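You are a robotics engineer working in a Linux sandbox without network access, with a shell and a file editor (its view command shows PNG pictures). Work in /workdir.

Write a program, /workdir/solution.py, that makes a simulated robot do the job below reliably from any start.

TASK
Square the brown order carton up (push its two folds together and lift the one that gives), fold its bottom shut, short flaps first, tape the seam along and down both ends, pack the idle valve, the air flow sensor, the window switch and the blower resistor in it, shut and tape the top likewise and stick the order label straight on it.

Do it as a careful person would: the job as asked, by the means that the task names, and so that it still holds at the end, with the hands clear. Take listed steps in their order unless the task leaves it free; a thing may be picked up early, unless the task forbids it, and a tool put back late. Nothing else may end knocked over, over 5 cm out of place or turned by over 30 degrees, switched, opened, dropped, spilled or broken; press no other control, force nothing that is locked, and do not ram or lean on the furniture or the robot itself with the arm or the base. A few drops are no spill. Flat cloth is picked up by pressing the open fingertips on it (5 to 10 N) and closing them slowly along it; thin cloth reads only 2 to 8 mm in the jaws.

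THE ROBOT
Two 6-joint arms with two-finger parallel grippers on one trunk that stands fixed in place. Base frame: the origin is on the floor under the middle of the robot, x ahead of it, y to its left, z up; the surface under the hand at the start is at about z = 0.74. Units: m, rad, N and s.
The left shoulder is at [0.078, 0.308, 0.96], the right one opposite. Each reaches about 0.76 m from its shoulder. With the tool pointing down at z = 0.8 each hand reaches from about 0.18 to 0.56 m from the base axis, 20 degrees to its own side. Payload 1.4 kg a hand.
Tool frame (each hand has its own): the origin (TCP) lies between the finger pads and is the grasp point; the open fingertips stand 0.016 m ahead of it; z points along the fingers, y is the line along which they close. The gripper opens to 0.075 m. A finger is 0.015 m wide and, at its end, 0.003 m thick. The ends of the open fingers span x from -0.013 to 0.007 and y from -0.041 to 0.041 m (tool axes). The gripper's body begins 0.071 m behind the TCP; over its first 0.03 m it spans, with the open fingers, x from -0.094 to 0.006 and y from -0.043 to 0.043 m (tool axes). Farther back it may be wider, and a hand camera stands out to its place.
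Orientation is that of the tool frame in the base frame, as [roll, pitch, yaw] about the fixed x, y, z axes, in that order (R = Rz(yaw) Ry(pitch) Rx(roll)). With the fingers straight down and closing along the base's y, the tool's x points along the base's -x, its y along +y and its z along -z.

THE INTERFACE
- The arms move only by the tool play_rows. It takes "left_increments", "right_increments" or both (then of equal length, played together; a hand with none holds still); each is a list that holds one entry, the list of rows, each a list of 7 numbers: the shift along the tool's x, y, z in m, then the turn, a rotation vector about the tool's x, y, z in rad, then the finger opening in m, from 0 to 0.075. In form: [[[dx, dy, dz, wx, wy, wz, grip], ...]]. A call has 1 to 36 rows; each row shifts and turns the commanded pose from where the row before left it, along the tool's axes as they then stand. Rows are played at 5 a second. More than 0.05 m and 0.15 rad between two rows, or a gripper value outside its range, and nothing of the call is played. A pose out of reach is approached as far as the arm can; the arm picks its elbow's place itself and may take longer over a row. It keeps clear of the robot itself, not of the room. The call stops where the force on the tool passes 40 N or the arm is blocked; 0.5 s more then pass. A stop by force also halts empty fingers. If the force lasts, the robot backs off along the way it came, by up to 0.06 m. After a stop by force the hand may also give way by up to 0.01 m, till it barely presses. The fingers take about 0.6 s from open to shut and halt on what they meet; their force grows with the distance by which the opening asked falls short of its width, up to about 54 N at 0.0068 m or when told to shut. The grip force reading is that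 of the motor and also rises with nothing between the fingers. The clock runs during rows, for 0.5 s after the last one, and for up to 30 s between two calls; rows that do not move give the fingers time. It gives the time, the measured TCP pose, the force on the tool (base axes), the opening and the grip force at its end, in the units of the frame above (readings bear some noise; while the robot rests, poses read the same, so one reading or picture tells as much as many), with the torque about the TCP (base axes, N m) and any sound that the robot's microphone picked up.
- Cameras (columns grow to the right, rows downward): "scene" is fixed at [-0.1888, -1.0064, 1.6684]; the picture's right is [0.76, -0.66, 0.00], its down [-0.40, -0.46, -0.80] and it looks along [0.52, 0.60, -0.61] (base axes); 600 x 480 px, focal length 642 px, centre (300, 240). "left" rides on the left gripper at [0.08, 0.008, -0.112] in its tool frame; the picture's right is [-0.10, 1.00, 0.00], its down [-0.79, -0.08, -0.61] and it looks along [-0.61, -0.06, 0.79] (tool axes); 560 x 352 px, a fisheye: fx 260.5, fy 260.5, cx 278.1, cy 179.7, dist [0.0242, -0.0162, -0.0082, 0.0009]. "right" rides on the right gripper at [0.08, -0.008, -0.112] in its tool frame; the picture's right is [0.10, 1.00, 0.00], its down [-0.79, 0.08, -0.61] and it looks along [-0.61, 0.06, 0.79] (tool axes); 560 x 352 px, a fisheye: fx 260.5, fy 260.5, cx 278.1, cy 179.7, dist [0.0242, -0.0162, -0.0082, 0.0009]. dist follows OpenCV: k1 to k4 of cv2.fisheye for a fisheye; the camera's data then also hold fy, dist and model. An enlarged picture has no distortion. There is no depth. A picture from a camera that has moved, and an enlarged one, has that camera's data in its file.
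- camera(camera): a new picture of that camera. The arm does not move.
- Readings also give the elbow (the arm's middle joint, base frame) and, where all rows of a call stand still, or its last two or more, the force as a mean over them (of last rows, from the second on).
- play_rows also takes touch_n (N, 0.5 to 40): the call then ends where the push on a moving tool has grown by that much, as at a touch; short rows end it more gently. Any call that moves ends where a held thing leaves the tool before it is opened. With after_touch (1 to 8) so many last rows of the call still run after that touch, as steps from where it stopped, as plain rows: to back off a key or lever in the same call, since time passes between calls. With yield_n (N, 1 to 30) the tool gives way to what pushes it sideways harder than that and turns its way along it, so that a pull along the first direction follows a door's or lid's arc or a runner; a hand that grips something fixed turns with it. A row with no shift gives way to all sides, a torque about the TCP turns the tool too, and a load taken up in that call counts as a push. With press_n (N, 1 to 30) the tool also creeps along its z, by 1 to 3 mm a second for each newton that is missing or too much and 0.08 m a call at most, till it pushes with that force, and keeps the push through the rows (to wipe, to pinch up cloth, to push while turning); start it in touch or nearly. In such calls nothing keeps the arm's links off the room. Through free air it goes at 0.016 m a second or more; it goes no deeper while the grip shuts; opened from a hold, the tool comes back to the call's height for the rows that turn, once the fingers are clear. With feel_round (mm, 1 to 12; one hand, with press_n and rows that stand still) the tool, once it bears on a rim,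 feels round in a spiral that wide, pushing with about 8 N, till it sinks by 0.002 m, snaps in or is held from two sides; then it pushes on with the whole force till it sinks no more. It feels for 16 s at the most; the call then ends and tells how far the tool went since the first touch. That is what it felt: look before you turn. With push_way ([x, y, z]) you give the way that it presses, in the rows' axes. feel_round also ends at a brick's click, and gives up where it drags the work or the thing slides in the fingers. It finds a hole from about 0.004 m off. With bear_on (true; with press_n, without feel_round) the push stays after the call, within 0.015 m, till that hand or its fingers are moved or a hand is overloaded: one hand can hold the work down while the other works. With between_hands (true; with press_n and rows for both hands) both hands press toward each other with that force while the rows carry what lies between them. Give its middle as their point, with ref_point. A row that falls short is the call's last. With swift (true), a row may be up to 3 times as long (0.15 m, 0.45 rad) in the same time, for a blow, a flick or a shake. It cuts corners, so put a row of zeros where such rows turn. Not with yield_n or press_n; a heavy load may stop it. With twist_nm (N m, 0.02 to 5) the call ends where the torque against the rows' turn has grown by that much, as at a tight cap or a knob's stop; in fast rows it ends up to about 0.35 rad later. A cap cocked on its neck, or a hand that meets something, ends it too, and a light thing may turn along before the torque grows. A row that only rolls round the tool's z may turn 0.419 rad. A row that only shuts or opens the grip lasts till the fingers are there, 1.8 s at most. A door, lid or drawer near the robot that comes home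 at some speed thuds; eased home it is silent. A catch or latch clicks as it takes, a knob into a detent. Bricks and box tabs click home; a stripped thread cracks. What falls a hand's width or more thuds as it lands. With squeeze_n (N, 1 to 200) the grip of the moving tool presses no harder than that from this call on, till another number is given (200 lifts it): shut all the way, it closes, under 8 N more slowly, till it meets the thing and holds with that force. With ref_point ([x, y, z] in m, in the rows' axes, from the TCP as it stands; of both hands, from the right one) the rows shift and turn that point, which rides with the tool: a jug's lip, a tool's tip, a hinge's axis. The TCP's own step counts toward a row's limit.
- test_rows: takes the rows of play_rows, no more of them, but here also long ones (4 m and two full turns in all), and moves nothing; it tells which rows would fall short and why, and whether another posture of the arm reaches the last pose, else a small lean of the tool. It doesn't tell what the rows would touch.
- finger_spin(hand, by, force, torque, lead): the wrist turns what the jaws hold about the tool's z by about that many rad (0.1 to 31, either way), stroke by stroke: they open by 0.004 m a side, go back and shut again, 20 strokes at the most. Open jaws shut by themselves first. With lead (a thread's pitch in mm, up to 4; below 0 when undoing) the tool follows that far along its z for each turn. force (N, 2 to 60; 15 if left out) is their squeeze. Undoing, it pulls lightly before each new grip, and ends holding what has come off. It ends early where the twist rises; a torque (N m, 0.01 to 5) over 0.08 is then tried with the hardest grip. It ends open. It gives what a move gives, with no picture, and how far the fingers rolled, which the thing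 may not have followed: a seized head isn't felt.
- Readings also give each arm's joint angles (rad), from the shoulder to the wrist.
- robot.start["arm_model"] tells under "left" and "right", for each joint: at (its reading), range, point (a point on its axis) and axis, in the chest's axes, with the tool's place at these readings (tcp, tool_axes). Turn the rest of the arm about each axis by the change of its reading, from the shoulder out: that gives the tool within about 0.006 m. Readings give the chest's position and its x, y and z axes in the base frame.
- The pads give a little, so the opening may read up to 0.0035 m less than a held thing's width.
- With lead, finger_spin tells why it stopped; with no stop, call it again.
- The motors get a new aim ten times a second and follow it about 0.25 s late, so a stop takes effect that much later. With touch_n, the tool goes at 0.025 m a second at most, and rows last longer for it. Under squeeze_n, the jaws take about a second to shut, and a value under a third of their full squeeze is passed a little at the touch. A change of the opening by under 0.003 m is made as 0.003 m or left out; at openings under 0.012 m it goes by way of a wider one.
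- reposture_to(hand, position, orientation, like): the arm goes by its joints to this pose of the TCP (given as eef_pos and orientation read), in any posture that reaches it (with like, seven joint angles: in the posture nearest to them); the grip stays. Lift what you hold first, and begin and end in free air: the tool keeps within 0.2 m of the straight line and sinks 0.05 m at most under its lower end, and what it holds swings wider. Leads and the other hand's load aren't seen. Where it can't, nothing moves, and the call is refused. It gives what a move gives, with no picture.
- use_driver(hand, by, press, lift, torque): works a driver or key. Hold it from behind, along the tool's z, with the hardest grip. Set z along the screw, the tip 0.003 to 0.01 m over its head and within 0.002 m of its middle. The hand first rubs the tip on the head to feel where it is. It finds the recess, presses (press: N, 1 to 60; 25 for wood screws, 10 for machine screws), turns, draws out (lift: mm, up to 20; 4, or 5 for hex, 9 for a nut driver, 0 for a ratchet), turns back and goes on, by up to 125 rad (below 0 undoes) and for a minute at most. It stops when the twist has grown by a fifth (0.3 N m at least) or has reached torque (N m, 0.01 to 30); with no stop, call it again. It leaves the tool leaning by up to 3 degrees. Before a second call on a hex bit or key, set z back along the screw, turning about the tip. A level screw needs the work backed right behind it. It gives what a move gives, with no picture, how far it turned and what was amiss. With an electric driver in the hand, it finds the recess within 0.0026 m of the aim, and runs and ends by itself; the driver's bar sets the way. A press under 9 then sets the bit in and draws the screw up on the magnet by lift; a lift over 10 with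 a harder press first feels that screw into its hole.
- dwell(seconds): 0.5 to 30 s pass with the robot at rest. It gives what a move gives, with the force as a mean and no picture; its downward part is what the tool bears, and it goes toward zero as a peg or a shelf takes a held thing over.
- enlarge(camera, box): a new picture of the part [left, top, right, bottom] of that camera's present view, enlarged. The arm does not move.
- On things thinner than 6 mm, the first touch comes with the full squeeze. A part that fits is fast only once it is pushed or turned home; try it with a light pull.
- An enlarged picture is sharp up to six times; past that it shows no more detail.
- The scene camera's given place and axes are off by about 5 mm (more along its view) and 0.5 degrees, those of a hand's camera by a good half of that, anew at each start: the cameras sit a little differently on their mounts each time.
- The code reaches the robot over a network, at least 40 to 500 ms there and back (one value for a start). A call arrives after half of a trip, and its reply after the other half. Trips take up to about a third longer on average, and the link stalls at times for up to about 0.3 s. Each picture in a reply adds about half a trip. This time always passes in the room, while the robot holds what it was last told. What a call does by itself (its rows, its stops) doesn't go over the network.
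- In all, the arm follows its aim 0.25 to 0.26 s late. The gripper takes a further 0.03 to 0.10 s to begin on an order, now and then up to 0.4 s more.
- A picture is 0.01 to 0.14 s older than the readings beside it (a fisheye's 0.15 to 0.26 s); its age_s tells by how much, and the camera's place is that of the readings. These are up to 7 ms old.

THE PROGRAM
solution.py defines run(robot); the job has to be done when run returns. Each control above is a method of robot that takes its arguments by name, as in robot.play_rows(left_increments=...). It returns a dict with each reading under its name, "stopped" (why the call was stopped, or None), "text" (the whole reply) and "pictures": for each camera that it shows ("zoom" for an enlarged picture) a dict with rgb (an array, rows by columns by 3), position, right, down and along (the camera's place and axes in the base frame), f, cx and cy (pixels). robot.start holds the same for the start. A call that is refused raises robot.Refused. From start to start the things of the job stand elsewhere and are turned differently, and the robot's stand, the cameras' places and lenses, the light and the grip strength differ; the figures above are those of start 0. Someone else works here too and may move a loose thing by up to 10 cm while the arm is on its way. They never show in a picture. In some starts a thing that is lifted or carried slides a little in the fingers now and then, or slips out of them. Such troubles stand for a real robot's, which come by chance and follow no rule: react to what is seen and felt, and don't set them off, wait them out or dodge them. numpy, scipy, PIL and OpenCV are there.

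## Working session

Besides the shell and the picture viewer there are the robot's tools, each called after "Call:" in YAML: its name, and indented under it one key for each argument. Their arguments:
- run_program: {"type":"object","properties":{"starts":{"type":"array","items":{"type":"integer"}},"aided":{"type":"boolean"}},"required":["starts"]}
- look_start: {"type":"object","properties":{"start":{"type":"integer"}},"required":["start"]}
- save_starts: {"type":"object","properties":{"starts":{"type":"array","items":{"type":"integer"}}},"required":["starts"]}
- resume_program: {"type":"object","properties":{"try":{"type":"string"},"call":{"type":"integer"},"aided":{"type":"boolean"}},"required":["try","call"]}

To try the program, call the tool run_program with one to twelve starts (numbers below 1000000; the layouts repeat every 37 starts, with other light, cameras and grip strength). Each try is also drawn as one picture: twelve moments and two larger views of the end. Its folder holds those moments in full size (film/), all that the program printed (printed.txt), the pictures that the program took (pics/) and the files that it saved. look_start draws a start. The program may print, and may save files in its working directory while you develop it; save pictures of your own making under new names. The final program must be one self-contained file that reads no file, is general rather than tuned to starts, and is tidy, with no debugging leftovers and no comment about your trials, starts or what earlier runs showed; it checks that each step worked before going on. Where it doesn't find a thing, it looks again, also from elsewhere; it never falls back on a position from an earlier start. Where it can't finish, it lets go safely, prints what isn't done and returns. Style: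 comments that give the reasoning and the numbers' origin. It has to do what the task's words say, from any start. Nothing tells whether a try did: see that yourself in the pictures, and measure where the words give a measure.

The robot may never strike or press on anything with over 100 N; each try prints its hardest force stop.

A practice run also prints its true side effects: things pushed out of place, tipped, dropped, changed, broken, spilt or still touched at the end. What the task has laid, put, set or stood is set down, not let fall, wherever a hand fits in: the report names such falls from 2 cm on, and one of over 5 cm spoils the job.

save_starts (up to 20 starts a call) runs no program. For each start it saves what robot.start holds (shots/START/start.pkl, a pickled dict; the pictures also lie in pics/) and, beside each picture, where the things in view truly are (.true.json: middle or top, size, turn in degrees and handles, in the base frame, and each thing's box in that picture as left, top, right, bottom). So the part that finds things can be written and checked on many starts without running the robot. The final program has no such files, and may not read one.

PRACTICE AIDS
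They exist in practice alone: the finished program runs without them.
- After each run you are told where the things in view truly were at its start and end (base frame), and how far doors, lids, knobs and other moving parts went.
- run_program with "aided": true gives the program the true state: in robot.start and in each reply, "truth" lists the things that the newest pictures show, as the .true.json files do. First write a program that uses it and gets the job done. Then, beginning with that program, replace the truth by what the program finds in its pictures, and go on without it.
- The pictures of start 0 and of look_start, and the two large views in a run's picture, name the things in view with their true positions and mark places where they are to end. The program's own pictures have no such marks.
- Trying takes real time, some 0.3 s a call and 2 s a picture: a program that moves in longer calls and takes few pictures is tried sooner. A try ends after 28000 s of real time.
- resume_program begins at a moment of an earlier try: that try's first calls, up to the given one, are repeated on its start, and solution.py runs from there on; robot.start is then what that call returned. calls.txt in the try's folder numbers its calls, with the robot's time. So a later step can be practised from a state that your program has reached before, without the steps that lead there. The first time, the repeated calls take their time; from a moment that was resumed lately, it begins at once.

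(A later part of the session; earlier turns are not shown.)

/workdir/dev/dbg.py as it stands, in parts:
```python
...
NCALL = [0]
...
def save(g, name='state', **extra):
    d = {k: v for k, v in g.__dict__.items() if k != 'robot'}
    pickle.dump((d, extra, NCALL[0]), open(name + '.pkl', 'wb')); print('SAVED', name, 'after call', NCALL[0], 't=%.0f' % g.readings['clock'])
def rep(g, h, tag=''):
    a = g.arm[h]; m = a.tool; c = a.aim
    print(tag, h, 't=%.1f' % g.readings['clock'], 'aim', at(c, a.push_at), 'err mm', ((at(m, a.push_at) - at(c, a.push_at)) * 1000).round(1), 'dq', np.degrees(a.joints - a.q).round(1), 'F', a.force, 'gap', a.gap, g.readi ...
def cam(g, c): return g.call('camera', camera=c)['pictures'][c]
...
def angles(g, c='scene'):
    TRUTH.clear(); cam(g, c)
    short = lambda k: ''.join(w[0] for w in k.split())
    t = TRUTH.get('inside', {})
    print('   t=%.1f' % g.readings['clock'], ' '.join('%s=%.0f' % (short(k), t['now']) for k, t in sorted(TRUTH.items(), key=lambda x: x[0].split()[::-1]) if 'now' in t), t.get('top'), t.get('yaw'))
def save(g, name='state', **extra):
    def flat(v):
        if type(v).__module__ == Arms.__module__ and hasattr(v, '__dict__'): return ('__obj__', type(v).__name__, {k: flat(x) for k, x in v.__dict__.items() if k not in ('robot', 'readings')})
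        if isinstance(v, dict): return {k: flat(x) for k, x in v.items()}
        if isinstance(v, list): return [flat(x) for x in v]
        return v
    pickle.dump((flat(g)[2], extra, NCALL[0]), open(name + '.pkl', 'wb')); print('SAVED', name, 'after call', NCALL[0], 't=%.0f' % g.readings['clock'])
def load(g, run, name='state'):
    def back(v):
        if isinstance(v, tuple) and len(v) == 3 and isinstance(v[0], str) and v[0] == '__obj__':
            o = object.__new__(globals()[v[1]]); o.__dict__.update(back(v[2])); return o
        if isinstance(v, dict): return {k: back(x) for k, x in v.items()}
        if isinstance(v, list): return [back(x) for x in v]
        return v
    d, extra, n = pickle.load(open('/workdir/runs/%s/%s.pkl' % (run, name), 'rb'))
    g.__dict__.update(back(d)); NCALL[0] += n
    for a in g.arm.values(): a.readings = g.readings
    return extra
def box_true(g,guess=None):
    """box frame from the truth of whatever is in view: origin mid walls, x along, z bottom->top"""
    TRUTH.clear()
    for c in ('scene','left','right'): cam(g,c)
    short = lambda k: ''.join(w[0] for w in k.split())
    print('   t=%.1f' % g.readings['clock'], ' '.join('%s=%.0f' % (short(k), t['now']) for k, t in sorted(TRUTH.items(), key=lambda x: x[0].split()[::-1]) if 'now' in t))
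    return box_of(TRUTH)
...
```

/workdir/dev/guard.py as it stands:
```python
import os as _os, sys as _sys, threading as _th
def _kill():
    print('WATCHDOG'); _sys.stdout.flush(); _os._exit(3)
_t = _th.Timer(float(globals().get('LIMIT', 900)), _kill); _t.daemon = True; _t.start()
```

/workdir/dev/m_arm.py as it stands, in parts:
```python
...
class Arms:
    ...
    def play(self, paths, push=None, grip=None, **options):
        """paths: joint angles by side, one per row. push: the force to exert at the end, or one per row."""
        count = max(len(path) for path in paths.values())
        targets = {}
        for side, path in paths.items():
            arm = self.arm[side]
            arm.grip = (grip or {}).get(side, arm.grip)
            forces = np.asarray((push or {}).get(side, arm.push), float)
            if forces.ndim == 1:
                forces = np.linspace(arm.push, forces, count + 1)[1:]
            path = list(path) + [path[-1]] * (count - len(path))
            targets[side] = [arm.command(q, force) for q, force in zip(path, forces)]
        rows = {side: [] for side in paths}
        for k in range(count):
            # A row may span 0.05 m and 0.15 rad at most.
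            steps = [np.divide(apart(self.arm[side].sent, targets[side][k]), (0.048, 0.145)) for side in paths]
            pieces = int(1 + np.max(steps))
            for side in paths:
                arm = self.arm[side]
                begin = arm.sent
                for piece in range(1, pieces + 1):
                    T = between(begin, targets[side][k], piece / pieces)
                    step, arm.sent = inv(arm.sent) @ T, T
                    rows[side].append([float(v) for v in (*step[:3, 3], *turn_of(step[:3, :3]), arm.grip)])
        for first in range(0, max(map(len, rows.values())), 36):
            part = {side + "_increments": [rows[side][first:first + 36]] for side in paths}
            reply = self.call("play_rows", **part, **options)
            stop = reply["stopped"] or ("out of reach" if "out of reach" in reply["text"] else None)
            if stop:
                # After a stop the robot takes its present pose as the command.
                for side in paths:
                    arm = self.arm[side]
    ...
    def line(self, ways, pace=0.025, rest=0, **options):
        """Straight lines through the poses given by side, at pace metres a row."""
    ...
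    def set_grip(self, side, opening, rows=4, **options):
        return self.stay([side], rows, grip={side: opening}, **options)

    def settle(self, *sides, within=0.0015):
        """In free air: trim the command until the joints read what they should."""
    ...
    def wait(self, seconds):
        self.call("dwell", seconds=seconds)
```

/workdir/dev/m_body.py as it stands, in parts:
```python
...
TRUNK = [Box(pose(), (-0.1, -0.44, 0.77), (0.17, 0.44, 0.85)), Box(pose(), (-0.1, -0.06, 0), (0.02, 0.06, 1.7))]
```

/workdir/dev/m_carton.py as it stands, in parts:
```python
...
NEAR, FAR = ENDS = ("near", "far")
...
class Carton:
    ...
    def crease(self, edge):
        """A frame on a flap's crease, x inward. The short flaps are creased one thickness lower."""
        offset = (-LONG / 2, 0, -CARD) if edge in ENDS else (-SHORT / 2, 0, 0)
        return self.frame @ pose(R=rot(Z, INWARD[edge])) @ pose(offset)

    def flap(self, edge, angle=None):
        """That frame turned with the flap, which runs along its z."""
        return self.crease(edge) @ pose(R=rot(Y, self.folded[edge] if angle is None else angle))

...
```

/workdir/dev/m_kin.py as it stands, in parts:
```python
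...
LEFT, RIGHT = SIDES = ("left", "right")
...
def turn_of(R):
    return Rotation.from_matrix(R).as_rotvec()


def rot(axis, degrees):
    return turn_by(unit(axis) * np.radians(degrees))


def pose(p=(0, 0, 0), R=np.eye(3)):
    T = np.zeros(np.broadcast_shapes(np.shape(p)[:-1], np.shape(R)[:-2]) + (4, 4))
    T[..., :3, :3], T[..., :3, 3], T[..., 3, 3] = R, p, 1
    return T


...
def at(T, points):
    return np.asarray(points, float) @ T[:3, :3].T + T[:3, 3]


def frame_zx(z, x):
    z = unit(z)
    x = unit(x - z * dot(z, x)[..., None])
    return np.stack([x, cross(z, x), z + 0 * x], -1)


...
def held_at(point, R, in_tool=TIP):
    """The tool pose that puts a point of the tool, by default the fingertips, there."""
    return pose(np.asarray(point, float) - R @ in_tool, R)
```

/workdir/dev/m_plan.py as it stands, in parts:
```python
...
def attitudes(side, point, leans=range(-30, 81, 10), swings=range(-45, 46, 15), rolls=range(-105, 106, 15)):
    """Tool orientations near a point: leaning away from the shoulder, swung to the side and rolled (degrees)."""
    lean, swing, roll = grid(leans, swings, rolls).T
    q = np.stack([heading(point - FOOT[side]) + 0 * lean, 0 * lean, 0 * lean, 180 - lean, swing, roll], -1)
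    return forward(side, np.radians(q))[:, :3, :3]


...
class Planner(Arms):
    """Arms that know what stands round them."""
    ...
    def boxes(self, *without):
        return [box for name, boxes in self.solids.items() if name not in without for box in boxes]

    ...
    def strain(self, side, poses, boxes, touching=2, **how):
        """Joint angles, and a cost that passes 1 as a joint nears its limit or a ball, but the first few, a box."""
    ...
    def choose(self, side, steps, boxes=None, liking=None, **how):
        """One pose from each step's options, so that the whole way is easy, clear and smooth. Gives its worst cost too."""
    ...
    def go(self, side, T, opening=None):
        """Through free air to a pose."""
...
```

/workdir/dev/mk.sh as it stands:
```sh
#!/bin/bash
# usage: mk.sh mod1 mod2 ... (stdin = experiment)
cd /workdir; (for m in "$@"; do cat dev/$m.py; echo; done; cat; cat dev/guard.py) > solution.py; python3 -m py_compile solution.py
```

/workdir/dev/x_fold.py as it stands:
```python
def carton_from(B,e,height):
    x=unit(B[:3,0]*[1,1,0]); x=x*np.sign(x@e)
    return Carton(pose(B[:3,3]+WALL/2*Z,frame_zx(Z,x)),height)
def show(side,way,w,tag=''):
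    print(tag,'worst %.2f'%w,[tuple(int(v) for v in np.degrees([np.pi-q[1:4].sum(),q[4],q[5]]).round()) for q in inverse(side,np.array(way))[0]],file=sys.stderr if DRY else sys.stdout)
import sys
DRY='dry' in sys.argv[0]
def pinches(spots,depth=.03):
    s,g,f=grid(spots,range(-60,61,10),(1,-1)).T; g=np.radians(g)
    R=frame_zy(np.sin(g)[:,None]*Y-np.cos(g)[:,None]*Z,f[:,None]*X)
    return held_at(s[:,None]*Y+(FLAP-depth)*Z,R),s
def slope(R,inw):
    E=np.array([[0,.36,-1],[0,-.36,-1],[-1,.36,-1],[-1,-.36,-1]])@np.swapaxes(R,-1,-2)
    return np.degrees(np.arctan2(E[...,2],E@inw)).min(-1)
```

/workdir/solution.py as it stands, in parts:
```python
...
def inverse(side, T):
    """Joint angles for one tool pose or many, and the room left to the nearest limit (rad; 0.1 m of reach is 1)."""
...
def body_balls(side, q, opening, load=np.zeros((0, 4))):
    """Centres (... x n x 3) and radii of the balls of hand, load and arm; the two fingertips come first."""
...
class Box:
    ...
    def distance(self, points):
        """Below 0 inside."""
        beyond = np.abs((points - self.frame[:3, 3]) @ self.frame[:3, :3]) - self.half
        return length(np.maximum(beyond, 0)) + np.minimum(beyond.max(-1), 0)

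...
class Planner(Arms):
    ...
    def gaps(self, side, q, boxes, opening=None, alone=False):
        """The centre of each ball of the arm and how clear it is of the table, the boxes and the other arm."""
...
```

View /workdir/tmp/a.png

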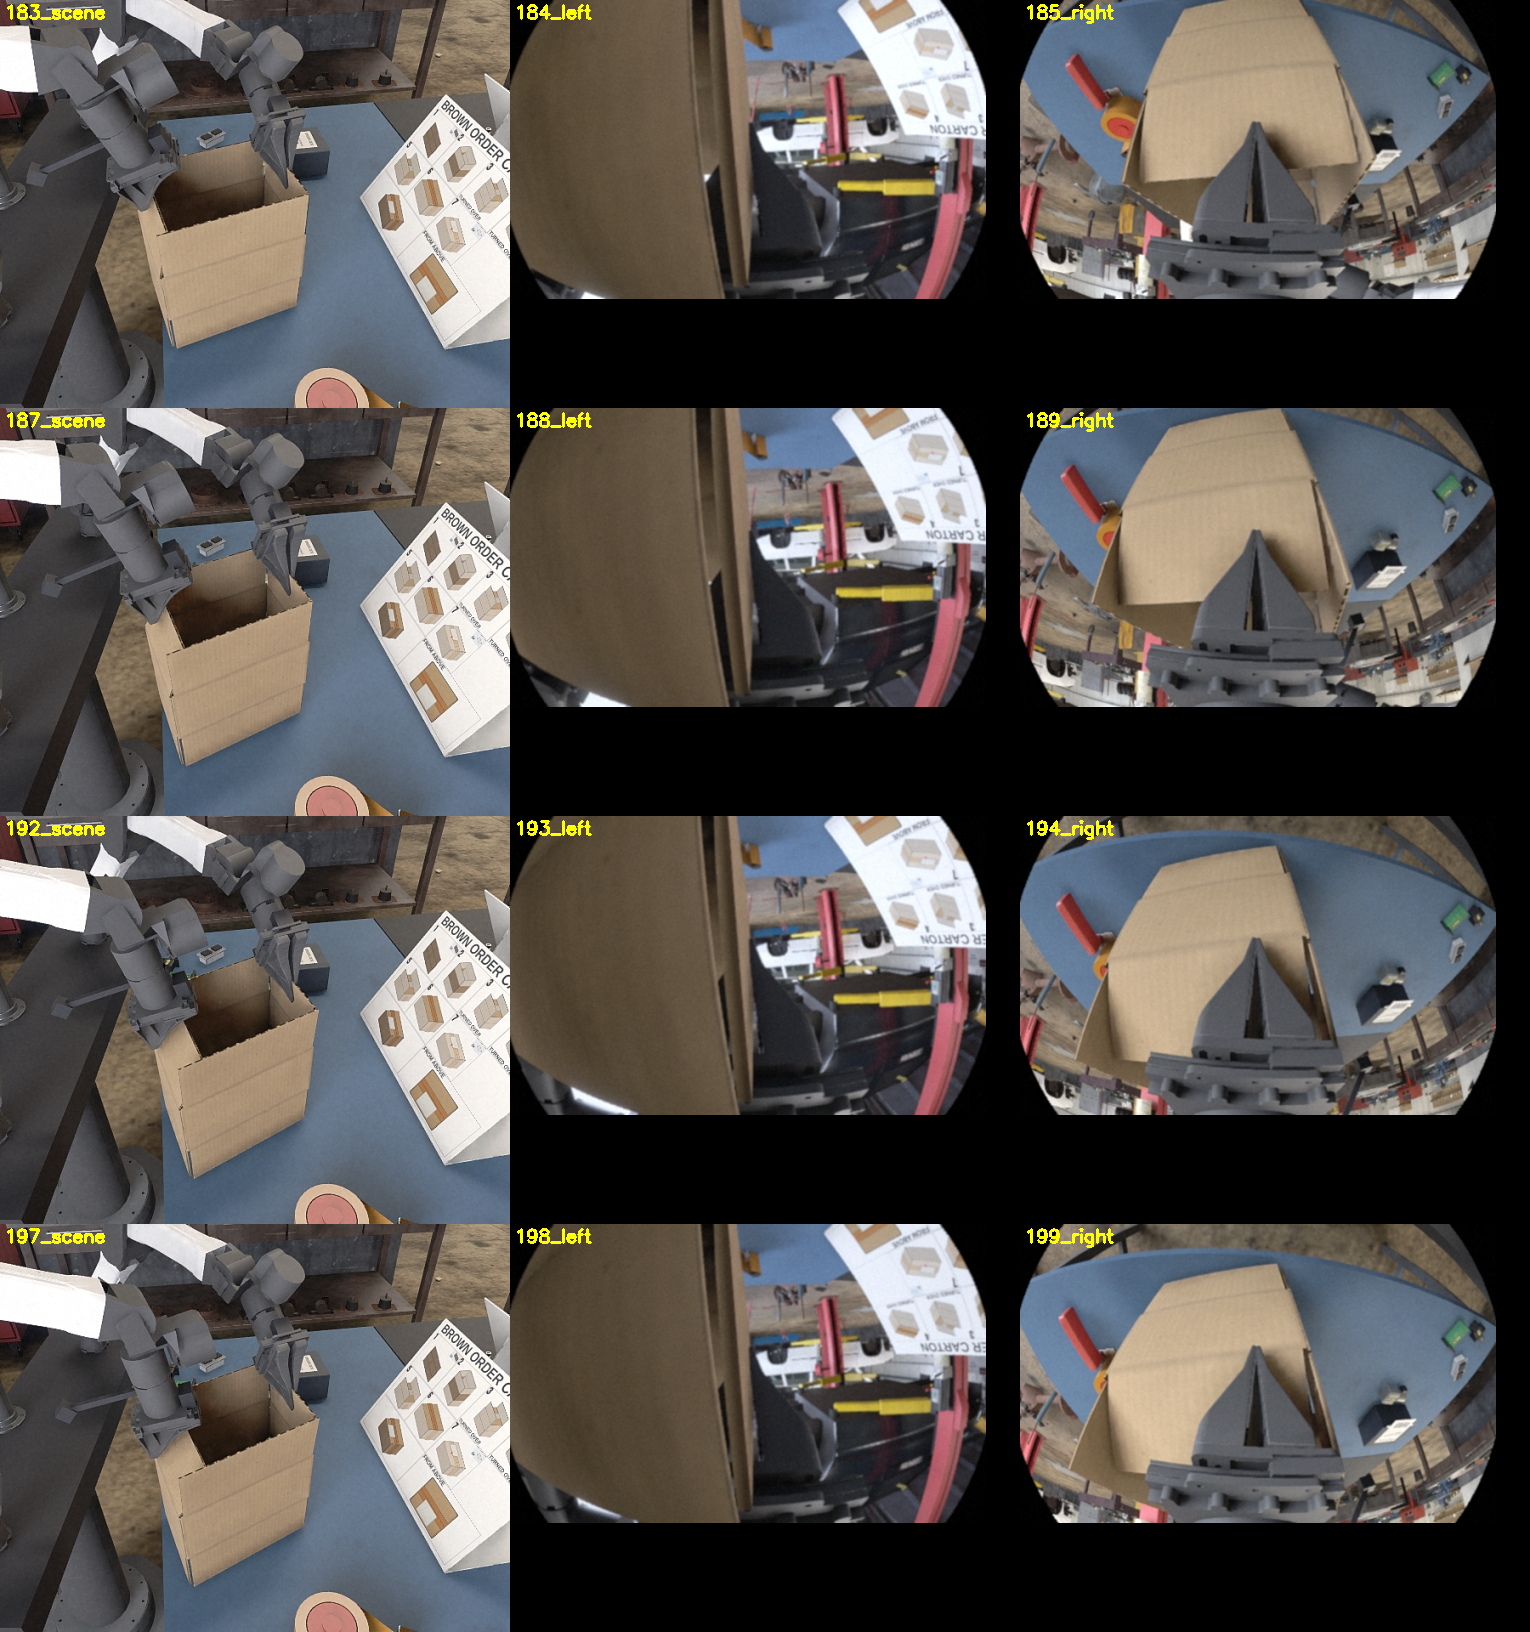

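```bash
cd /workdir; python3 - <<'E'
p='dev/m_arm.py'; s=open(p).read()
s=s.replace('''        """paths: joint angles by side, one per row. push: the force to exert at the end, or one per row."""
        count = max(len(path) for path in paths.values())
        targets = {}
        for side, path in paths.items():
            arm = self.arm[side]
            arm.grip = (grip or {}).get(side, arm.grip)
''','''        """paths: joint angles by side, one per row. push: the force to exert at the end, or one per row.
        grip: the opening, or the first and last one. Gives the reason if it was stopped."""
        count = max(len(path) for path in paths.values())
        targets, openings = {}, {}
        for side, path in paths.items():
            arm = self.arm[side]
            openings[side] = np.linspace(*np.broadcast_to((grip or {}).get(side, arm.grip), 2), count + 1)[1:]
            arm.grip = float(openings[side][-1])
''').replace("*turn_of(step[:3, :3]), arm.grip)]","*turn_of(step[:3, :3]), openings[side][k])]")
open(p,'w').write(s)
p='dev/dbg.py'; s=open(p).read()
s=s.replace("pickle.dump((flat(g)[2], extra, NCALL[0])","pickle.dump((flat(g)[2], flat(extra), NCALL[0])").replace("    return extra\n","    return back(extra)\n")
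s=s.replace("'F', a.force, 'gap'","'F', a.force, 'Tq', g.readings[h + '_wrist_torque'], 'gap'")
open(p,'w').write(s)
E
dev/mk.sh m_kin m_arm m_body m_plan m_carton dbg x_gun x_fold <<'E'
def run(robot):
    g=Planner(robot); e=load(g,'029_start12','placed'); R=g.arm['right']; L=g.arm['left']
    ev=rot(Z,22)@X; up=pose(.045*Z); B=e['B']; C=carton_from(B,ev,.186)
    home=L.aim
    P,s=pinches([-.03,0,.03],.025); A=[0,15,30,45,55]
    cost=sum(g.strain(LEFT,C.flap(NEAR,a)@P,TRUNK+C.boxes(near=180),opening=.02)[1] for a in A)+10*abs(s); G=P[cost.argmin()]; show(LEFT,[C.flap(NEAR,a)@G for a in A],cost.min(),s[cost.argmin()])
    g.go(LEFT,up@C.flap(NEAR)@G,.05); g.line({LEFT:C.flap(NEAR)@G}); g.settle(LEFT); g.set_grip(LEFT,0,6,squeeze_n=30); rep(g,LEFT)
    for a in (8,15,30,45,55):
        g.line({LEFT:C.flap(NEAR,a)@G},pace=.01,push={LEFT:-2*Z}); rep(g,LEFT,a); angles(g)
    box_true(g)
    g.line({LEFT:C.flap(NEAR,35)@G},pace=.01,grip={LEFT:.04},push={LEFT:0*Z}); g.line({LEFT:C.flap(NEAR,30)@up@G}); angles(g)
    C.folded[NEAR]=25; g.solids['carton']=C.boxes(); g.go(LEFT,home)
    B=box_true(g); C=carton_from(B,ev,.186); C.folded[NEAR]=25; g.solids['carton']=C.boxes()
    save(g,'near',B=B,C=C)
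    def T(a,lean): return held_at(at(C.flap(FAR,a),(0,.02,.06)),C.flap(FAR,lean)[:3,:3]@frame_zx(-Z,Y))
    way=[T(a,max(a,35)) for a in (0,20,35,50,60)]; show(RIGHT,way,g.strain(RIGHT,np.array(way),C.boxes(far=180))[1].max())
    g.go(RIGHT,way[0]@pose(-.05*Z),.06); g.line({RIGHT:way[0]}); g.set_grip(RIGHT,.02,3)
    g.line({RIGHT:way[1:3]},pace=.005,grip={RIGHT:(.02,0)},push={RIGHT:-2*Z}); rep(g,RIGHT); box_true(g)
    for W in way[3:]: g.line({RIGHT:W},pace=.01); rep(g,RIGHT); angles(g)
    g.wait(15); box_true(g)
    g.line({RIGHT:T(40,40)},pace=.01,grip={RIGHT:.05},push={RIGHT:0*Z}); g.line({RIGHT:T(35,40)@pose(-.05*Z)})
    B=box_true(g); C=carton_from(B,ev,.186); C.folded.update(near=25,far=30); g.solids['carton']=C.boxes()
    save(g,'far',B=B,C=C)
E
time python3 dev/dry.py
```

```text
dry ok
0.0 worst 4.14 [(40, -2, 2), (39, -18, -1), (37, -34, -6), (36, -48, -11), (36, -57, -17)]
 worst 4.21 [(35, -3, -86), (35, -3, -85), (35, -3, -85), (50, -5, -86), (60, -6, -86)]

real	0m0.788s
user	0m0.845s
sys	0m0.064s
```

```bash
cd /workdir; cat >> dev/x_fold.py <<'E'
def why(g,side,way,boxes,opening=None):
    out=[]
    for k,T in enumerate(way):
        q,room=inverse(side,T); c,r=body_balls(side,q,g.arm[side].grip if opening is None else opening,g.arm[side].load)
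        bx=boxes[k] if isinstance(boxes[0],list) else boxes
        D=np.array([b.distance(c)-r for b in bx]+[g.gaps(side,q,[],opening)[1]])[:,2:]; i,j=np.unravel_index(D.argmin(),D.shape)
        out.append('room %.2f box%d ball%d %.0f'%(room,i,j+2,1000*D.min()))
    print(' | '.join(out),file=sys.stderr if DRY else sys.stdout)
E
sed -n '/^def run/,/^import os as _os/p' solution.py | sed '$d' > tmp/run.py
sed -i 's/^    g.go(LEFT,up@C.flap(NEAR)@G,.05)/    why(g,LEFT,[C.flap(NEAR,a)@G for a in A],C.boxes(near=180),0)\n&/; s/^    g.go(RIGHT,way\[0\]@pose/    why(g,RIGHT,way,C.boxes(far=180),0)\n&/' tmp/run.py
dev/mk.sh m_kin m_arm m_body m_plan m_carton dbg x_gun x_fold < tmp/run.py; python3 dev/dry.py
```

```text
dry ok
0.0 worst 4.14 [(40, -2, 2), (39, -18, -1), (37, -34, -6), (36, -48, -11), (36, -57, -17)]
room 0.51 box7 ball8 37 | room 0.47 box7 ball8 34 | room 0.45 box7 ball14 27 | room 0.45 box7 ball14 8 | room 0.46 box7 ball15 -2
 worst 4.21 [(35, -3, -86), (35, -3, -85), (35, -3, -85), (50, -5, -86), (60, -6, -86)]
room 0.56 box7 ball12 23 | room 0.57 box7 ball12 20 | room 0.57 box7 ball12 15 | room 0.56 box7 ball12 9 | room 0.55 box3 ball18 -4
```

```bash
cd /workdir; sed -i 's/(8,15,30,45,55)/(8,15,30,48)/; s/(0,20,35,50,60)/(0,20,35,45,55)/' tmp/run.py; dev/mk.sh m_kin m_arm m_body m_plan m_carton dbg x_gun x_fold < tmp/run.py
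```

```text
(no output)
```

Call:
resume_program:
  try: "029_start12"
  call: 144
  aided: true

```text
start 12: the program ran to its end; ended at 227 s after 44 calls; force stops 0; side effects: none; picture: runs/030_start12/film.png
truly, at the start (base frame, m): idle valve middle [0.483, 0.214, 0.759], turned 80.0 degrees; brown order carton inside top [0.418, 0.004, 0.829], turned -80.0 degrees; air flow sensor middle [0.234, 0.353, 0.754], turned 81.0 degrees; window switch middle [0.346, 0.389, 0.756], turned 45.0 degrees; blower resistor middle [0.275, 0.27, 0.756], turned 174.0 degrees; order label middle [0.566, 0.279, 0.816], turned -80.0 degrees; brown order carton front bottom flap middle [0.37, -0.005, 0.743], turned to 0.0 degrees (shut 90.0, open 0.0); brown order carton left bottom flap middle [0.367, 0.03, 0.749], turned to 0.0 degrees (shut 90.0, open 0.0); brown order carton back bottom flap middle [0.4, -0.172, 0.752], turned to 0.0 degrees (shut 90.0, open 0.0); brown order carton left wall middle [0.456, 0.046, 0.749], turned to 2.0 degrees (shut 90.0, open 0.0); brown order carton right bottom flap middle [0.41, -0.206, 0.746], turned to -0.0 degrees (shut 90.0, open 0.0); brown order carton back wall middle [0.492, -0.155, 0.752], turned to 178.0 degrees (shut 90.0, open 0.0); brown order carton right wall middle [0.498, -0.19, 0.746], turned to 2.0 degrees (shut 90.0, open 0.0); brown order carton left top flap middle [0.544, 0.062, 0.749], turned to 0.0 degrees (shut 90.0, open 0.0); brown order carton front top flap middle [0.554, 0.028, 0.743], turned to 0.0 degrees (shut 90.0, open 0.0); label feeder middle [0.592, 0.284, 0.778], turned -80.0 degrees
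truly, at the end (base frame, m): brown order carton middle [0.385, -0.071, 0.877], turned -154.0 degrees; idle valve middle [0.483, 0.223, 0.759], turned 93.0 degrees; brown order carton inside top [0.423, -0.149, 0.922], turned -154.0 degrees; air flow sensor middle [0.234, 0.353, 0.754], turned 81.0 degrees; window switch middle [0.346, 0.389, 0.756], turned 45.0 degrees; blower resistor middle [0.275, 0.27, 0.756], turned 174.0 degrees; order label middle [0.566, 0.28, 0.816], turned -80.0 degrees; brown order carton left bottom flap middle [0.511, -0.106, 0.961], turned to 30.6 degrees (shut 90.0, open 0.0); brown order carton back bottom flap middle [0.458, -0.229, 0.971], turned to 0.1 degrees (shut 90.0, open 0.0); brown order carton front bottom flap middle [0.385, -0.071, 0.971], turned to -0.6 degrees (shut 90.0, open 0.0); brown order carton right bottom flap middle [0.326, -0.197, 0.964], turned to 20.7 degrees (shut 90.0, open 0.0); brown order carton left wall middle [0.531, -0.097, 0.877], turned to 88.7 degrees (shut 90.0, open 0.0); brown order carton back wall middle [0.458, -0.229, 0.877], turned to 91.3 degrees (shut 90.0, open 0.0); brown order carton right wall middle [0.312, -0.204, 0.877], turned to 88.7 degrees (shut 90.0, open 0.0); brown order carton left top flap middle [0.53, -0.097, 0.787], turned to 1.0 degrees (shut 90.0, open 0.0); brown order carton back top flap middle [0.458, -0.229, 0.783], turned to 0.5 degrees (shut 90.0, open 0.0)
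truly, parts that move: brown order carton front bottom flap turns from 90 (shut) to 0 (open) degrees: 0 at the start, -3.5 to 1 on the way, -0.6 at the end; brown order carton left bottom flap turns from 90 (shut) to 0 (open) degrees: 0 at the start, 0 to 54.4 on the way, 30.6 at the end; brown order carton back bottom flap turns from 90 (shut) to 0 (open) degrees: 0 at the start, 0 to 0.1 on the way, 0.1 at the end; brown order carton left wall turns from 90 (shut) to 0 (open) degrees: 2 at the start, 2 to 94.1 on the way, 88.7 at the end; brown order carton right bottom flap turns from 90 (shut) to 0 (open) degrees: -0 at the start, -1.7 to 46.8 on the way, 20.7 at the end; brown order carton back wall turns from 90 (shut) to 0 (open) degrees: 178 at the start, 85.9 to 178 on the way, 91.3 at the end; brown order carton right wall turns from 90 (shut) to 0 (open) degrees: 2 at the start, 2 to 94.1 on the way, 88.7 at the end; brown order carton left top flap turns from 90 (shut) to 0 (open) degrees: 0 at the start, 0 to 1.2 on the way, 1 at the end
  t=179.5 bbf=0 fbf=-1 lbf=-0 rbf=13 btf=-0 ftf=1 rtf=-0 bw=90 lw=90 rw=90 None None
30 left t=181.6 aim [ 0.3171 -0.1827  0.9758] err mm [ 1.2  0.2 -0.2] dq [-0.   0.2 -0.6  0.6  0.6  0. ] F [-6.3  5.2  1. ] Tq [0.31, -0.18, -0.03] gap 0.0027 30.6
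   t=181.6 bbf=0 fbf=-1 lbf=-0 rbf=28 btf=0 ftf=-0 rtf=-0 bw=89 lw=91 rw=91 None None
48 left t=184.1 aim [ 0.3306 -0.1772  0.9639] err mm [ 2.2 -0.9  1.8] dq [-0.   0.2 -1.   0.6  0.6  0.3] F [-5.9  4.5  3.1] Tq [0.1, -0.17, 0.03] gap 0.0027 31.2
   t=184.1 bbf=0 fbf=-1 lbf=-0 rbf=46 btf=0 ftf=-0 ltf=1 rtf=-0 bw=90 lw=90 rw=90 None None
   t=184.1 bbf=0 fbf=-1 lbf=-0 rbf=47 btf=0 ftf=-0 ltf=1 rtf=-0 bw=90 lw=90 rw=90
      box [ 0.4209 -0.1446  0.8774] x [-0.91 -0.42 -0.  ] yaw -155.4 z [-0.  0. -1.] n 11 res 2.2
   t=187.2 bbf=0 fbf=-1 lbf=-0 rbf=21 btf=0 ftf=-0 rtf=-0 bw=90 lw=90 rw=90 None None
   t=191.2 bbf=0 fbf=-1 lbf=-0 rbf=21 btf=0 ftf=-0 rtf=-0 bw=90 lw=90 rw=90
      box [ 0.4249 -0.1428  0.8773] x [-0.91 -0.41  0.  ] yaw -155.6 z [-0. -0. -1.] n 10 res 2.5
SAVED near after call 168 t=191
 worst 1.24 [(35, -1, -88), (35, -1, -88), (35, -1, -88), (45, -2, -88), (55, -2, -88)]
room 0.52 box7 ball12 23 | room 0.52 box7 ball12 20 | room 0.52 box7 ball12 15 | room 0.52 box7 ball12 9 | room 0.52 box3 ball18 6
 right t=203.8 aim [ 0.5111 -0.1256  0.973 ] err mm [ 0.1  3.1 -0.6] dq [ 0.1  0.2 -0.1 -0.2  0.6  0.1] F [6.  2.1 3. ] Tq [-0.06, 0.12, 0.02] gap 0.0027 24.0
   t=203.8 bbf=0 fbf=-1 lbf=35 rbf=21 btf=0 ftf=-0 ltf=1 bw=91 lw=89 rw=89
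      box [ 0.4269 -0.1468  0.8773] x [-0.9  -0.43 -0.  ] yaw -154.4 z [ 0.  0. -1.] n 10 res 2.3
 right t=205.7 aim [ 0.5038 -0.1289  0.9663] err mm [-2.3  1.4 -1.2] dq [ 0.  -0.  -0.2  0.9  0.7  0.2] F [4.1 1.9 4. ] Tq [-0.05, 0.2, 0.02] gap 0.0027 24.7
   t=205.7 bbf=0 fbf=-1 lbf=44 rbf=21 btf=0 ltf=1 bw=91 lw=89 rw=89 [0.425, -0.148, 0.922] -154.0
 right t=207.4 aim [ 0.4977 -0.1317  0.9583] err mm [-2.4  1.5 -1.4] dq [ 0.1 -0.2 -0.2  1.1  0.6  0.3] F [5.2 1.4 2.6] Tq [0.01, 0.15, 0.05] gap 0.0027 24.2
   t=207.4 bbf=0 fbf=-1 lbf=54 rbf=21 btf=0 ftf=-0 ltf=1 bw=91 lw=89 rw=89 [0.425, -0.148, 0.922] -154.0
   t=223.0 bbf=0 fbf=-1 lbf=54 rbf=21 btf=0 ftf=-0 ltf=1 bw=91 lw=89 rw=89
      box [ 0.4239 -0.1486  0.8773] x [-0.9  -0.44 -0.  ] yaw -154.2 z [ 0.  0. -1.] n 10 res 2.2
   t=226.5 bbf=0 fbf=-1 lbf=31 rbf=21 btf=0 ltf=1 bw=91 lw=89 rw=89
      box [ 0.4216 -0.1506  0.8773] x [-0.9  -0.43 -0.  ] yaw -154.3 z [ 0. -0. -1.] n 9 res 2.9
SAVED far after call 188 t=226
```

```bash
cd /workdir; head -8 runs/030_start12/printed.txt; cat > tmp/run.py <<'E'
def run(robot):
    g=Planner(robot); e=load(g,'030_start12','far'); R=g.arm['right']; L=g.arm['left']
    ev=rot(Z,22)@X; up=pose(.045*Z); B=e['B']; C=e['C']
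    for edge in ENDS:
        a0=C.folded[edge]; A=[a0-12,a0,45,70,90,110,135,160]
        Rs=attitudes(RIGHT,C.crease(edge)[:3,3])
        bx=[TRUNK+C.boxes(**{edge:max(a,a0)+15}) for a in A]
        way,w=g.choose(RIGHT,[held_at(at(C.flap(edge,a),(-.005,0,.06)),Rs) for a in A],bx,touching=4,opening=0); show(RIGHT,way,w); why(g,RIGHT,way,bx,0)
        g.go(RIGHT,way[0],0)
        for a,T in zip(A[1:5],way[1:]):
            g.line({RIGHT:T},pace=.008,push={RIGHT:-3*Z})
            if a>a0: rep(g,RIGHT,a); box_true(g)
        for k,t in ((4,0),(6,0),(6,25)) if edge==NEAR else ((7,0),(7,10),(7,25)):
            g.line({RIGHT:way[3:k+1]},pace=.012,push={RIGHT:-2*Z})
            if t: g.wait(t)
            rep(g,RIGHT,A[k]); angles(g)
            g.line({RIGHT:way[k-1:2:-1]+[pose(.03*Z)@way[3]]},pace=.015,push={RIGHT:0*Z}); angles(g)
        g.wait(20)
        B=box_true(g); C=carton_from(B,ev,.186); C.folded.update(near=80,far=30 if edge==NEAR else 80); g.solids['carton']=C.boxes()
        save(g,edge,B=B,C=C)
E
dev/mk.sh m_kin m_arm m_body m_plan m_carton dbg x_gun x_fold < tmp/run.py; python3 dev/dry.py
```

```text
0.0 worst 4.14 [(40, -2, 2), (39, -18, -1), (37, -34, -6), (36, -48, -11), (36, -57, -17)]
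room 0.51 box7 ball8 37 | room 0.47 box7 ball8 34 | room 0.45 box7 ball14 27 | room 0.45 box7 ball14 8 | room 0.46 box7 ball15 -2
 left t=176.7 aim [ 0.2893 -0.194   0.9838] err mm [-0.5 -0.1 -1.5] dq [-0.2  0.6 -0.9  0.9  0.4 -0.2] F [-2.7  5.8  0.5] Tq [-0.04, 0.03, -0.04] gap 0.0027 30.7
8 left t=178.0 aim [ 0.297  -0.1908  0.9832] err mm [-0.1  1.1 -1.6] dq [-0.2  0.4 -0.6  0.9  0.7  0. ] F [-2.7  5.3 -0.3] Tq [0.15, -0.13, -0.04] gap 0.0027 30.7
   t=178.0 bbf=0 fbf=-1 lbf=-0 rbf=6 btf=-0 ftf=1 rtf=-0 bw=91 lw=89 rw=89 None None
15 left t=179.5 aim [ 0.3037 -0.1881  0.9818] err mm [ 0.   1.4 -1.3] dq [-0.1  0.3 -0.6  0.9  0.5  0.2] F [-5.2  7.   0.7] Tq [0.14, -0.23, 0.07] gap 0.0027 30.3
   t=179.5 bbf=0 fbf=-1 lbf=-0 rbf=13 btf=-0 ftf=1 rtf=-0 bw=90 lw=90 rw=90 None None
30 left t=181.6 aim [ 0.3171 -0.1827  0.9758] err mm [ 1.2  0.2 -0.2] dq [-0.   0.2 -0.6  0.6  0.6  0. ] F [-6.3  5.2  1. ] Tq [0.31, -0.18, -0.03] gap 0.0027 30.6
dry ok
 worst 0.20 [(10, 0, 0), (10, 0, 0), (10, 0, 1), (10, 0, 1), (10, 0, 1), (10, 0, 1), (10, 0, 1), (0, 0, 0)]
room 0.30 box3 ball2 32 | room 0.31 box3 ball2 21 | room 0.35 box3 ball2 27 | room 0.42 box3 ball2 32 | room 0.49 box3 ball3 33 | room 0.57 box3 ball3 31 | room 0.67 box3 ball3 24 | room 0.55 box3 ball5 15
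 worst 3.19 [(30, 1, 14), (30, 1, 14), (30, 1, 13), (20, 1, 13), (20, 1, 13), (20, 1, 13), (20, 1, 13), (20, 1, 27)]
room 0.48 box7 ball5 32 | room 0.60 box7 ball3 22 | room 0.68 box7 ball3 27 | room 0.48 box7 ball3 32 | room 0.57 box5 ball14 29 | room 0.65 box5 ball14 23 | room 0.71 box7 ball6 19 | room 0.71 box7 ball6 -1
```

Call:
resume_program:
  try: "030_start12"
  call: 188
  aided: true

```text
start 12: the program ran to its end; ended at 398 s after 63 calls; force stops 0; side effects: none; picture: runs/031_start12/film.png
truly, at the start (base frame, m): idle valve middle [0.483, 0.214, 0.759], turned 80.0 degrees; brown order carton inside top [0.418, 0.004, 0.829], turned -80.0 degrees; air flow sensor middle [0.234, 0.353, 0.754], turned 81.0 degrees; window switch middle [0.346, 0.389, 0.756], turned 45.0 degrees; blower resistor middle [0.275, 0.27, 0.756], turned 174.0 degrees; order label middle [0.566, 0.279, 0.816], turned -80.0 degrees; brown order carton front bottom flap middle [0.37, -0.005, 0.743], turned to 0.0 degrees (shut 90.0, open 0.0); brown order carton left bottom flap middle [0.367, 0.03, 0.749], turned to 0.0 degrees (shut 90.0, open 0.0); brown order carton back bottom flap middle [0.4, -0.172, 0.752], turned to 0.0 degrees (shut 90.0, open 0.0); brown order carton left wall middle [0.456, 0.046, 0.749], turned to 2.0 degrees (shut 90.0, open 0.0); brown order carton right bottom flap middle [0.41, -0.206, 0.746], turned to -0.0 degrees (shut 90.0, open 0.0); brown order carton back wall middle [0.492, -0.155, 0.752], turned to 178.0 degrees (shut 90.0, open 0.0); brown order carton right wall middle [0.498, -0.19, 0.746], turned to 2.0 degrees (shut 90.0, open 0.0); brown order carton left top flap middle [0.544, 0.062, 0.749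], turned to 0.0 degrees (shut 90.0, open 0.0); brown order carton front top flap middle [0.554, 0.028, 0.743], turned to 0.0 degrees (shut 90.0, open 0.0); label feeder middle [0.592, 0.284, 0.778], turned -80.0 degrees
truly, at the end (base frame, m): brown order carton middle [0.557, 0.009, 0.877], turned -143.0 degrees; idle valve middle [0.483, 0.223, 0.759], turned 93.0 degrees; brown order carton inside top [0.609, -0.06, 0.922], turned -143.0 degrees; air flow sensor middle [0.234, 0.353, 0.754], turned 81.0 degrees; window switch middle [0.346, 0.389, 0.756], turned 45.0 degrees; blower resistor middle [0.275, 0.27, 0.756], turned 174.0 degrees; order label middle [0.566, 0.28, 0.816], turned -80.0 degrees; brown order carton right bottom flap middle [0.519, -0.129, 0.964], turned to 21.3 degrees (shut 90.0, open 0.0); brown order carton front bottom flap middle [0.556, 0.01, 0.971], turned to -1.5 degrees (shut 90.0, open 0.0); brown order carton back bottom flap middle [0.649, -0.139, 0.971], turned to -1.5 degrees (shut 90.0, open 0.0); brown order carton left bottom flap middle [0.681, -0.003, 0.961], turned to 30.4 degrees (shut 90.0, open 0.0); brown order carton right wall middle [0.505, -0.138, 0.877], turned to 84.8 degrees (shut 90.0, open 0.0); brown order carton back wall middle [0.649, -0.138, 0.877], turned to 95.2 degrees (shut 90.0, open 0.0); brown order carton left wall middle [0.7, 0.009, 0.877], turned to 84.8 degrees (shut 90.0, open 0.0); brown order carton right top flap middle [0.505, -0.138, 0.787], turned to 0.0 degrees (shut 90.0, open 0.0); brown order carton front top flap middle [0.557, 0.009, 0.783], turned to 0.5 degrees (shut 90.0, open 0.0)
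truly, parts that move: brown order carton front bottom flap turns from 90 (shut) to 0 (open) degrees: 0 at the start, -2.5 to 0 on the way, -1.5 at the end; brown order carton left bottom flap turns from 90 (shut) to 0 (open) degrees: 0 at the start, 0 to 54.4 on the way, 30.4 at the end; brown order carton back bottom flap turns from 90 (shut) to 0 (open) degrees: 0 at the start, -2.1 to 0.1 on the way, -1.5 at the end; brown order carton left wall turns from 90 (shut) to 0 (open) degrees: 2 at the start, 2 to 90.8 on the way, 84.8 at the end; brown order carton right bottom flap turns from 90 (shut) to 0 (open) degrees: -0 at the start, -1.7 to 46.8 on the way, 21.3 at the end; brown order carton back wall turns from 90 (shut) to 0 (open) degrees: 178 at the start, 89.2 to 178 on the way, 95.2 at the end; brown order carton right wall turns from 90 (shut) to 0 (open) degrees: 2 at the start, 2 to 90.8 on the way, 84.8 at the end; brown order carton left top flap turns from 90 (shut) to 0 (open) degrees: 0 at the start, 0 to 1.2 on the way, 1 at the end
room 0.40 box7 ball5 20 | room 0.53 box7 ball5 12 | room 0.68 box7 ball3 21 | room 0.47 box7 ball3 31 | room 0.17 box9 ball14 29 | room 0.23 box9 ball14 23 | room 0.24 box3 ball18 5 | room 0.16 box3 ball18 -7
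45 right t=304.1 aim [ 0.5995 -0.0742  0.9698] err mm [-14.7  -4.7 -30.6] dq [-0.1  1.8  0.3  3.8  0.5  0.6] F [7.5 3.9 2.1] Tq [-0.04, 0.04, -0.14] gap 0.0 27.7
   t=304.1 bbf=0 fbf=-1 lbf=30 rbf=21 btf=0 ftf=-0 rtf=0 bw=94 lw=86 rw=86
      box [ 0.5697 -0.0881  0.8773] x [-0.92 -0.39  0.  ] yaw -157.3 z [-0. -0. -1.] n 10 res 5.0
70 right t=306.2 aim [ 0.585  -0.0805  0.949 ] err mm [-11.7  -2.9 -18.7] dq [-0.   0.9  1.   2.   0.6  0.4] F [-8.6 -1.9 -2.7] Tq [0.01, -0.09, -0.02] gap 0.0 27.9
   t=306.2 bbf=0 fbf=-1 lbf=30 rbf=21 btf=0 ftf=-0 rtf=0 bw=94 lw=86 rw=86
      box [ 0.5697 -0.0881  0.8773] x [-0.92 -0.39  0.  ] yaw -157.3 z [-0. -0. -1.] n 10 res 5.0
90 right t=309.1 aim [ 0.5802 -0.0827  0.9288] err mm [-10.1  -1.8 -16. ] dq [-0.1  0.8  1.1  1.2  0.9  1. ] F [-9.7 -4.8 -3.6] Tq [0.11, -0.01, -0.06] gap 0.0 27.9
   t=309.1 bbf=0 fbf=-1 lbf=30 rbf=21 btf=0 ftf=-0 rtf=0 bw=94 lw=86 rw=86
      box [ 0.5697 -0.0881  0.8773] x [-0.92 -0.39  0.  ] yaw -157.3 z [-0. -0. -1.] n 10 res 5.0
160 right t=315.6 aim [ 0.612  -0.0687  0.8691] err mm [-4.8 -2.4  7.4] dq [-0.  -0.8 -0.5  1.8 -0.4  2.2] F [-8.4 -4.8  2.8] Tq [0.08, 0.16, -0.2] gap 0.0 27.7
   t=315.6 bbf=-2 fbf=-2 lbf=30 rbf=44 btf=1 ftf=-0 bw=95 lw=85 rw=85 [0.589, -0.074, 0.922] -147.0
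   t=320.6 bbf=-2 fbf=-2 lbf=30 rbf=22 btf=0 ftf=0 bw=94 lw=86 rw=86 [0.592, -0.069, 0.922] -148.0
160 right t=336.6 aim [ 0.612  -0.0687  0.8691] err mm [-3.8 -3.6  3.7] dq [-0.1  0.2 -1.7  2.5 -0.2  1.3] F [-11.6  -5.9   2.6] Tq [0.15, 0.08, -0.14] gap 0.0 27.7
   t=336.6 bbf=-2 fbf=-2 lbf=30 rbf=42 btf=1 ftf=0 bw=96 lw=84 rw=84 [0.603, -0.066, 0.922] -146.0
   t=341.5 bbf=-2 fbf=-2 lbf=30 rbf=22 ftf=0 rtf=0 bw=95 lw=85 rw=85 [0.602, -0.065, 0.922] -146.0
160 right t=372.5 aim [ 0.612  -0.0687  0.8691] err mm [-2.3 -2.3  3.8] dq [-0.1  0.2 -1.5  1.9 -0.4  1.4] F [-9.6 -4.5  2.1] Tq [0.08, 0.11, -0.14] gap 0.0 27.0
   t=372.5 bbf=-2 fbf=-2 lbf=30 rbf=40 btf=1 ftf=-0 bw=95 lw=85 rw=85 [0.609, -0.061, 0.922] -143.0
   t=377.4 bbf=-2 fbf=-2 lbf=30 rbf=21 ftf=0 rtf=0 bw=95 lw=85 rw=85 [0.609, -0.06, 0.922] -143.0
   t=398.1 bbf=-2 fbf=-2 lbf=30 rbf=21 ftf=0 rtf=0 bw=95 lw=85 rw=85
      box [ 0.6028 -0.0649  0.8774] x [-0.81 -0.58 -0.  ] yaw -144.4 z [ 0. -0. -1.] n 9 res 6.1
SAVED far after call 251 t=398
```

```bash
cd /workdir; head -32 $(ls -d runs/* | tail -1)/printed.txt | cut -c1-190
```

```text
 worst 0.20 [(10, 0, 0), (10, 0, 0), (10, 0, 1), (10, 0, 1), (10, 0, 1), (10, 0, 1), (10, 0, 1), (0, 0, 0)]
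room 0.30 box3 ball2 32 | room 0.31 box3 ball2 21 | room 0.35 box3 ball2 27 | room 0.42 box3 ball2 32 | room 0.49 box3 ball3 33 | room 0.57 box3 ball3 31 | room 0.67 box3 ball3 24 | room 0.5
45 right t=235.4 aim [ 0.3485 -0.1857  0.9697] err mm [-4.4  0.1 -2.5] dq [-0.   0.2  0.3  0.6  0.5  0.3] F [-5.4 -1.9 -0.9] Tq [0.05, 0.02, 0.06] gap 0.0 27.5
   t=235.4 bbf=0 fbf=-1 lbf=30 rbf=30 btf=0 ftf=-0 rtf=0 bw=92 lw=88 rw=88
      box [ 0.4385 -0.1428  0.8773] x [-0.91 -0.42  0.  ] yaw -155.2 z [-0. -0. -1.] n 10 res 3.8
70 right t=237.2 aim [ 0.3627 -0.1788  0.949 ] err mm [-5.7  1.  -3.2] dq [0.2 0.3 0.3 0.7 0.4 0.5] F [ 0.4 -1.5  3.8] Tq [0.13, 0.02, 0.1] gap 0.0 27.5
   t=237.2 bbf=0 fbf=-1 lbf=30 rbf=29 btf=0 ftf=-0 rtf=0 bw=92 lw=88 rw=88
      box [ 0.4675 -0.13    0.8773] x [-0.91 -0.42  0.  ] yaw -155.2 z [-0. -0. -1.] n 10 res 3.1
90 right t=238.7 aim [ 0.3675 -0.1765  0.9288] err mm [-2.5  2.2 -0.9] dq [ 0.2  0.5 -0.4  0.7  0.4  0.5] F [ 0.3 -0.6  4.1] Tq [0.1, -0.02, 0.09] gap 0.0 27.3
   t=238.7 bbf=0 fbf=-1 lbf=30 rbf=34 btf=0 ftf=-0 rtf=0 bw=93 lw=87 rw=87
      box [ 0.4807 -0.1248  0.8773] x [-0.91 -0.42  0.  ] yaw -155.3 z [-0. -0. -1.] n 10 res 4.1
90 right t=240.4 aim [ 0.3675 -0.1765  0.9288] err mm [-1.4  2.8  2.5] dq [ 0.3 -0.1 -0.5  0.6  0.4  0.6] F [-0.1 -1.5  3.4] Tq [0.11, -0.04, 0.08] gap 0.0 27.6
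   t=240.4 bbf=0 fbf=-1 lbf=30 rbf=28 btf=0 ftf=-0 rtf=0 bw=93 lw=87 rw=87 None None
   t=242.1 bbf=0 fbf=-1 lbf=30 rbf=21 btf=0 ftf=-0 rtf=0 bw=93 lw=87 rw=87 None None
135 right t=244.8 aim [ 0.3549 -0.1826  0.8849] err mm [ 8.3  6.6 19. ] dq [ 0.2 -2.7 -1.1 -0.2  0.5  0.7] F [ 2.8  0.3 10.8] Tq [0.19, -0.24, 0.01] gap 0.0 27.3
   t=244.8 bbf=0 fbf=-1 lbf=30 rbf=38 btf=0 ftf=-0 rtf=0 bw=93 lw=87 rw=87 None None
   t=247.2 bbf=0 fbf=-1 lbf=30 rbf=21 btf=0 ftf=-0 rtf=0 bw=93 lw=87 rw=87 None None
135 right t=275.5 aim [ 0.3549 -0.1826  0.8849] err mm [-3.1  2.5  0.9] dq [ 0.3 -0.2 -0.   0.5  0.4  0.7] F [3.3 2.3 1.5] Tq [0.06, -0.04, 0.02] gap 0.0 27.4
   t=275.5 bbf=0 fbf=-1 lbf=30 rbf=24 btf=0 ftf=-0 rtf=0 bw=94 lw=86 rw=86 None None
   t=278.0 bbf=0 fbf=-1 lbf=30 rbf=21 btf=0 ftf=-0 rtf=0 bw=94 lw=86 rw=86 None None
   t=298.6 bbf=0 fbf=-1 lbf=30 rbf=21 btf=0 ftf=-0 rtf=0 bw=94 lw=86 rw=86
      box [ 0.5252 -0.1067  0.8773] x [-0.92 -0.4   0.  ] yaw -156.4 z [-0. -0. -1.] n 10 res 4.9
SAVED near after call 219 t=299
 worst 5.98 [(50, 0, 0), (50, 0, 0), (50, 0, 0), (40, 0, 0), (30, -1, -14), (30, -1, -14), (30, -1, -28), (30, -2, -42)]
room 0.40 box7 ball5 20 | room 0.53 box7 ball5 12 | room 0.68 box7 ball3 21 | room 0.47 box7 ball3 31 | room 0.17 box9 ball14 29 | room 0.23 box9 ball14 23 | room 0.24 box3 ball18 5 | room 0
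45 right t=304.1 aim [ 0.5995 -0.0742  0.9698] err mm [-14.7  -4.7 -30.6] dq [-0.1  1.8  0.3  3.8  0.5  0.6] F [7.5 3.9 2.1] Tq [-0.04, 0.04, -0.14] gap 0.0 27.7
   t=304.1 bbf=0 fbf=-1 lbf=30 rbf=21 btf=0 ftf=-0 rtf=0 bw=94 lw=86 rw=86
      box [ 0.5697 -0.0881  0.8773] x [-0.92 -0.39  0.  ] yaw -157.3 z [-0. -0. -1.] n 10 res 5.0
70 right t=306.2 aim [ 0.585  -0.0805  0.949 ] err mm [-11.7  -2.9 -18.7] dq [-0.   0.9  1.   2.   0.6  0.4] F [-8.6 -1.9 -2.7] Tq [0.01, -0.09, -0.02] gap 0.0 27.9
   t=306.2 bbf=0 fbf=-1 lbf=30 rbf=21 btf=0 ftf=-0 rtf=0 bw=94 lw=86 rw=86
      box [ 0.5697 -0.0881  0.8773] x [-0.92 -0.39  0.  ] yaw -157.3 z [-0. -0. -1.] n 10 res 5.0
90 right t=309.1 aim [ 0.5802 -0.0827  0.9288] err mm [-10.1  -1.8 -16. ] dq [-0.1  0.8  1.1  1.2  0.9  1. ] F [-9.7 -4.8 -3.6] Tq [0.11, -0.01, -0.06] gap 0.0 27.9
```

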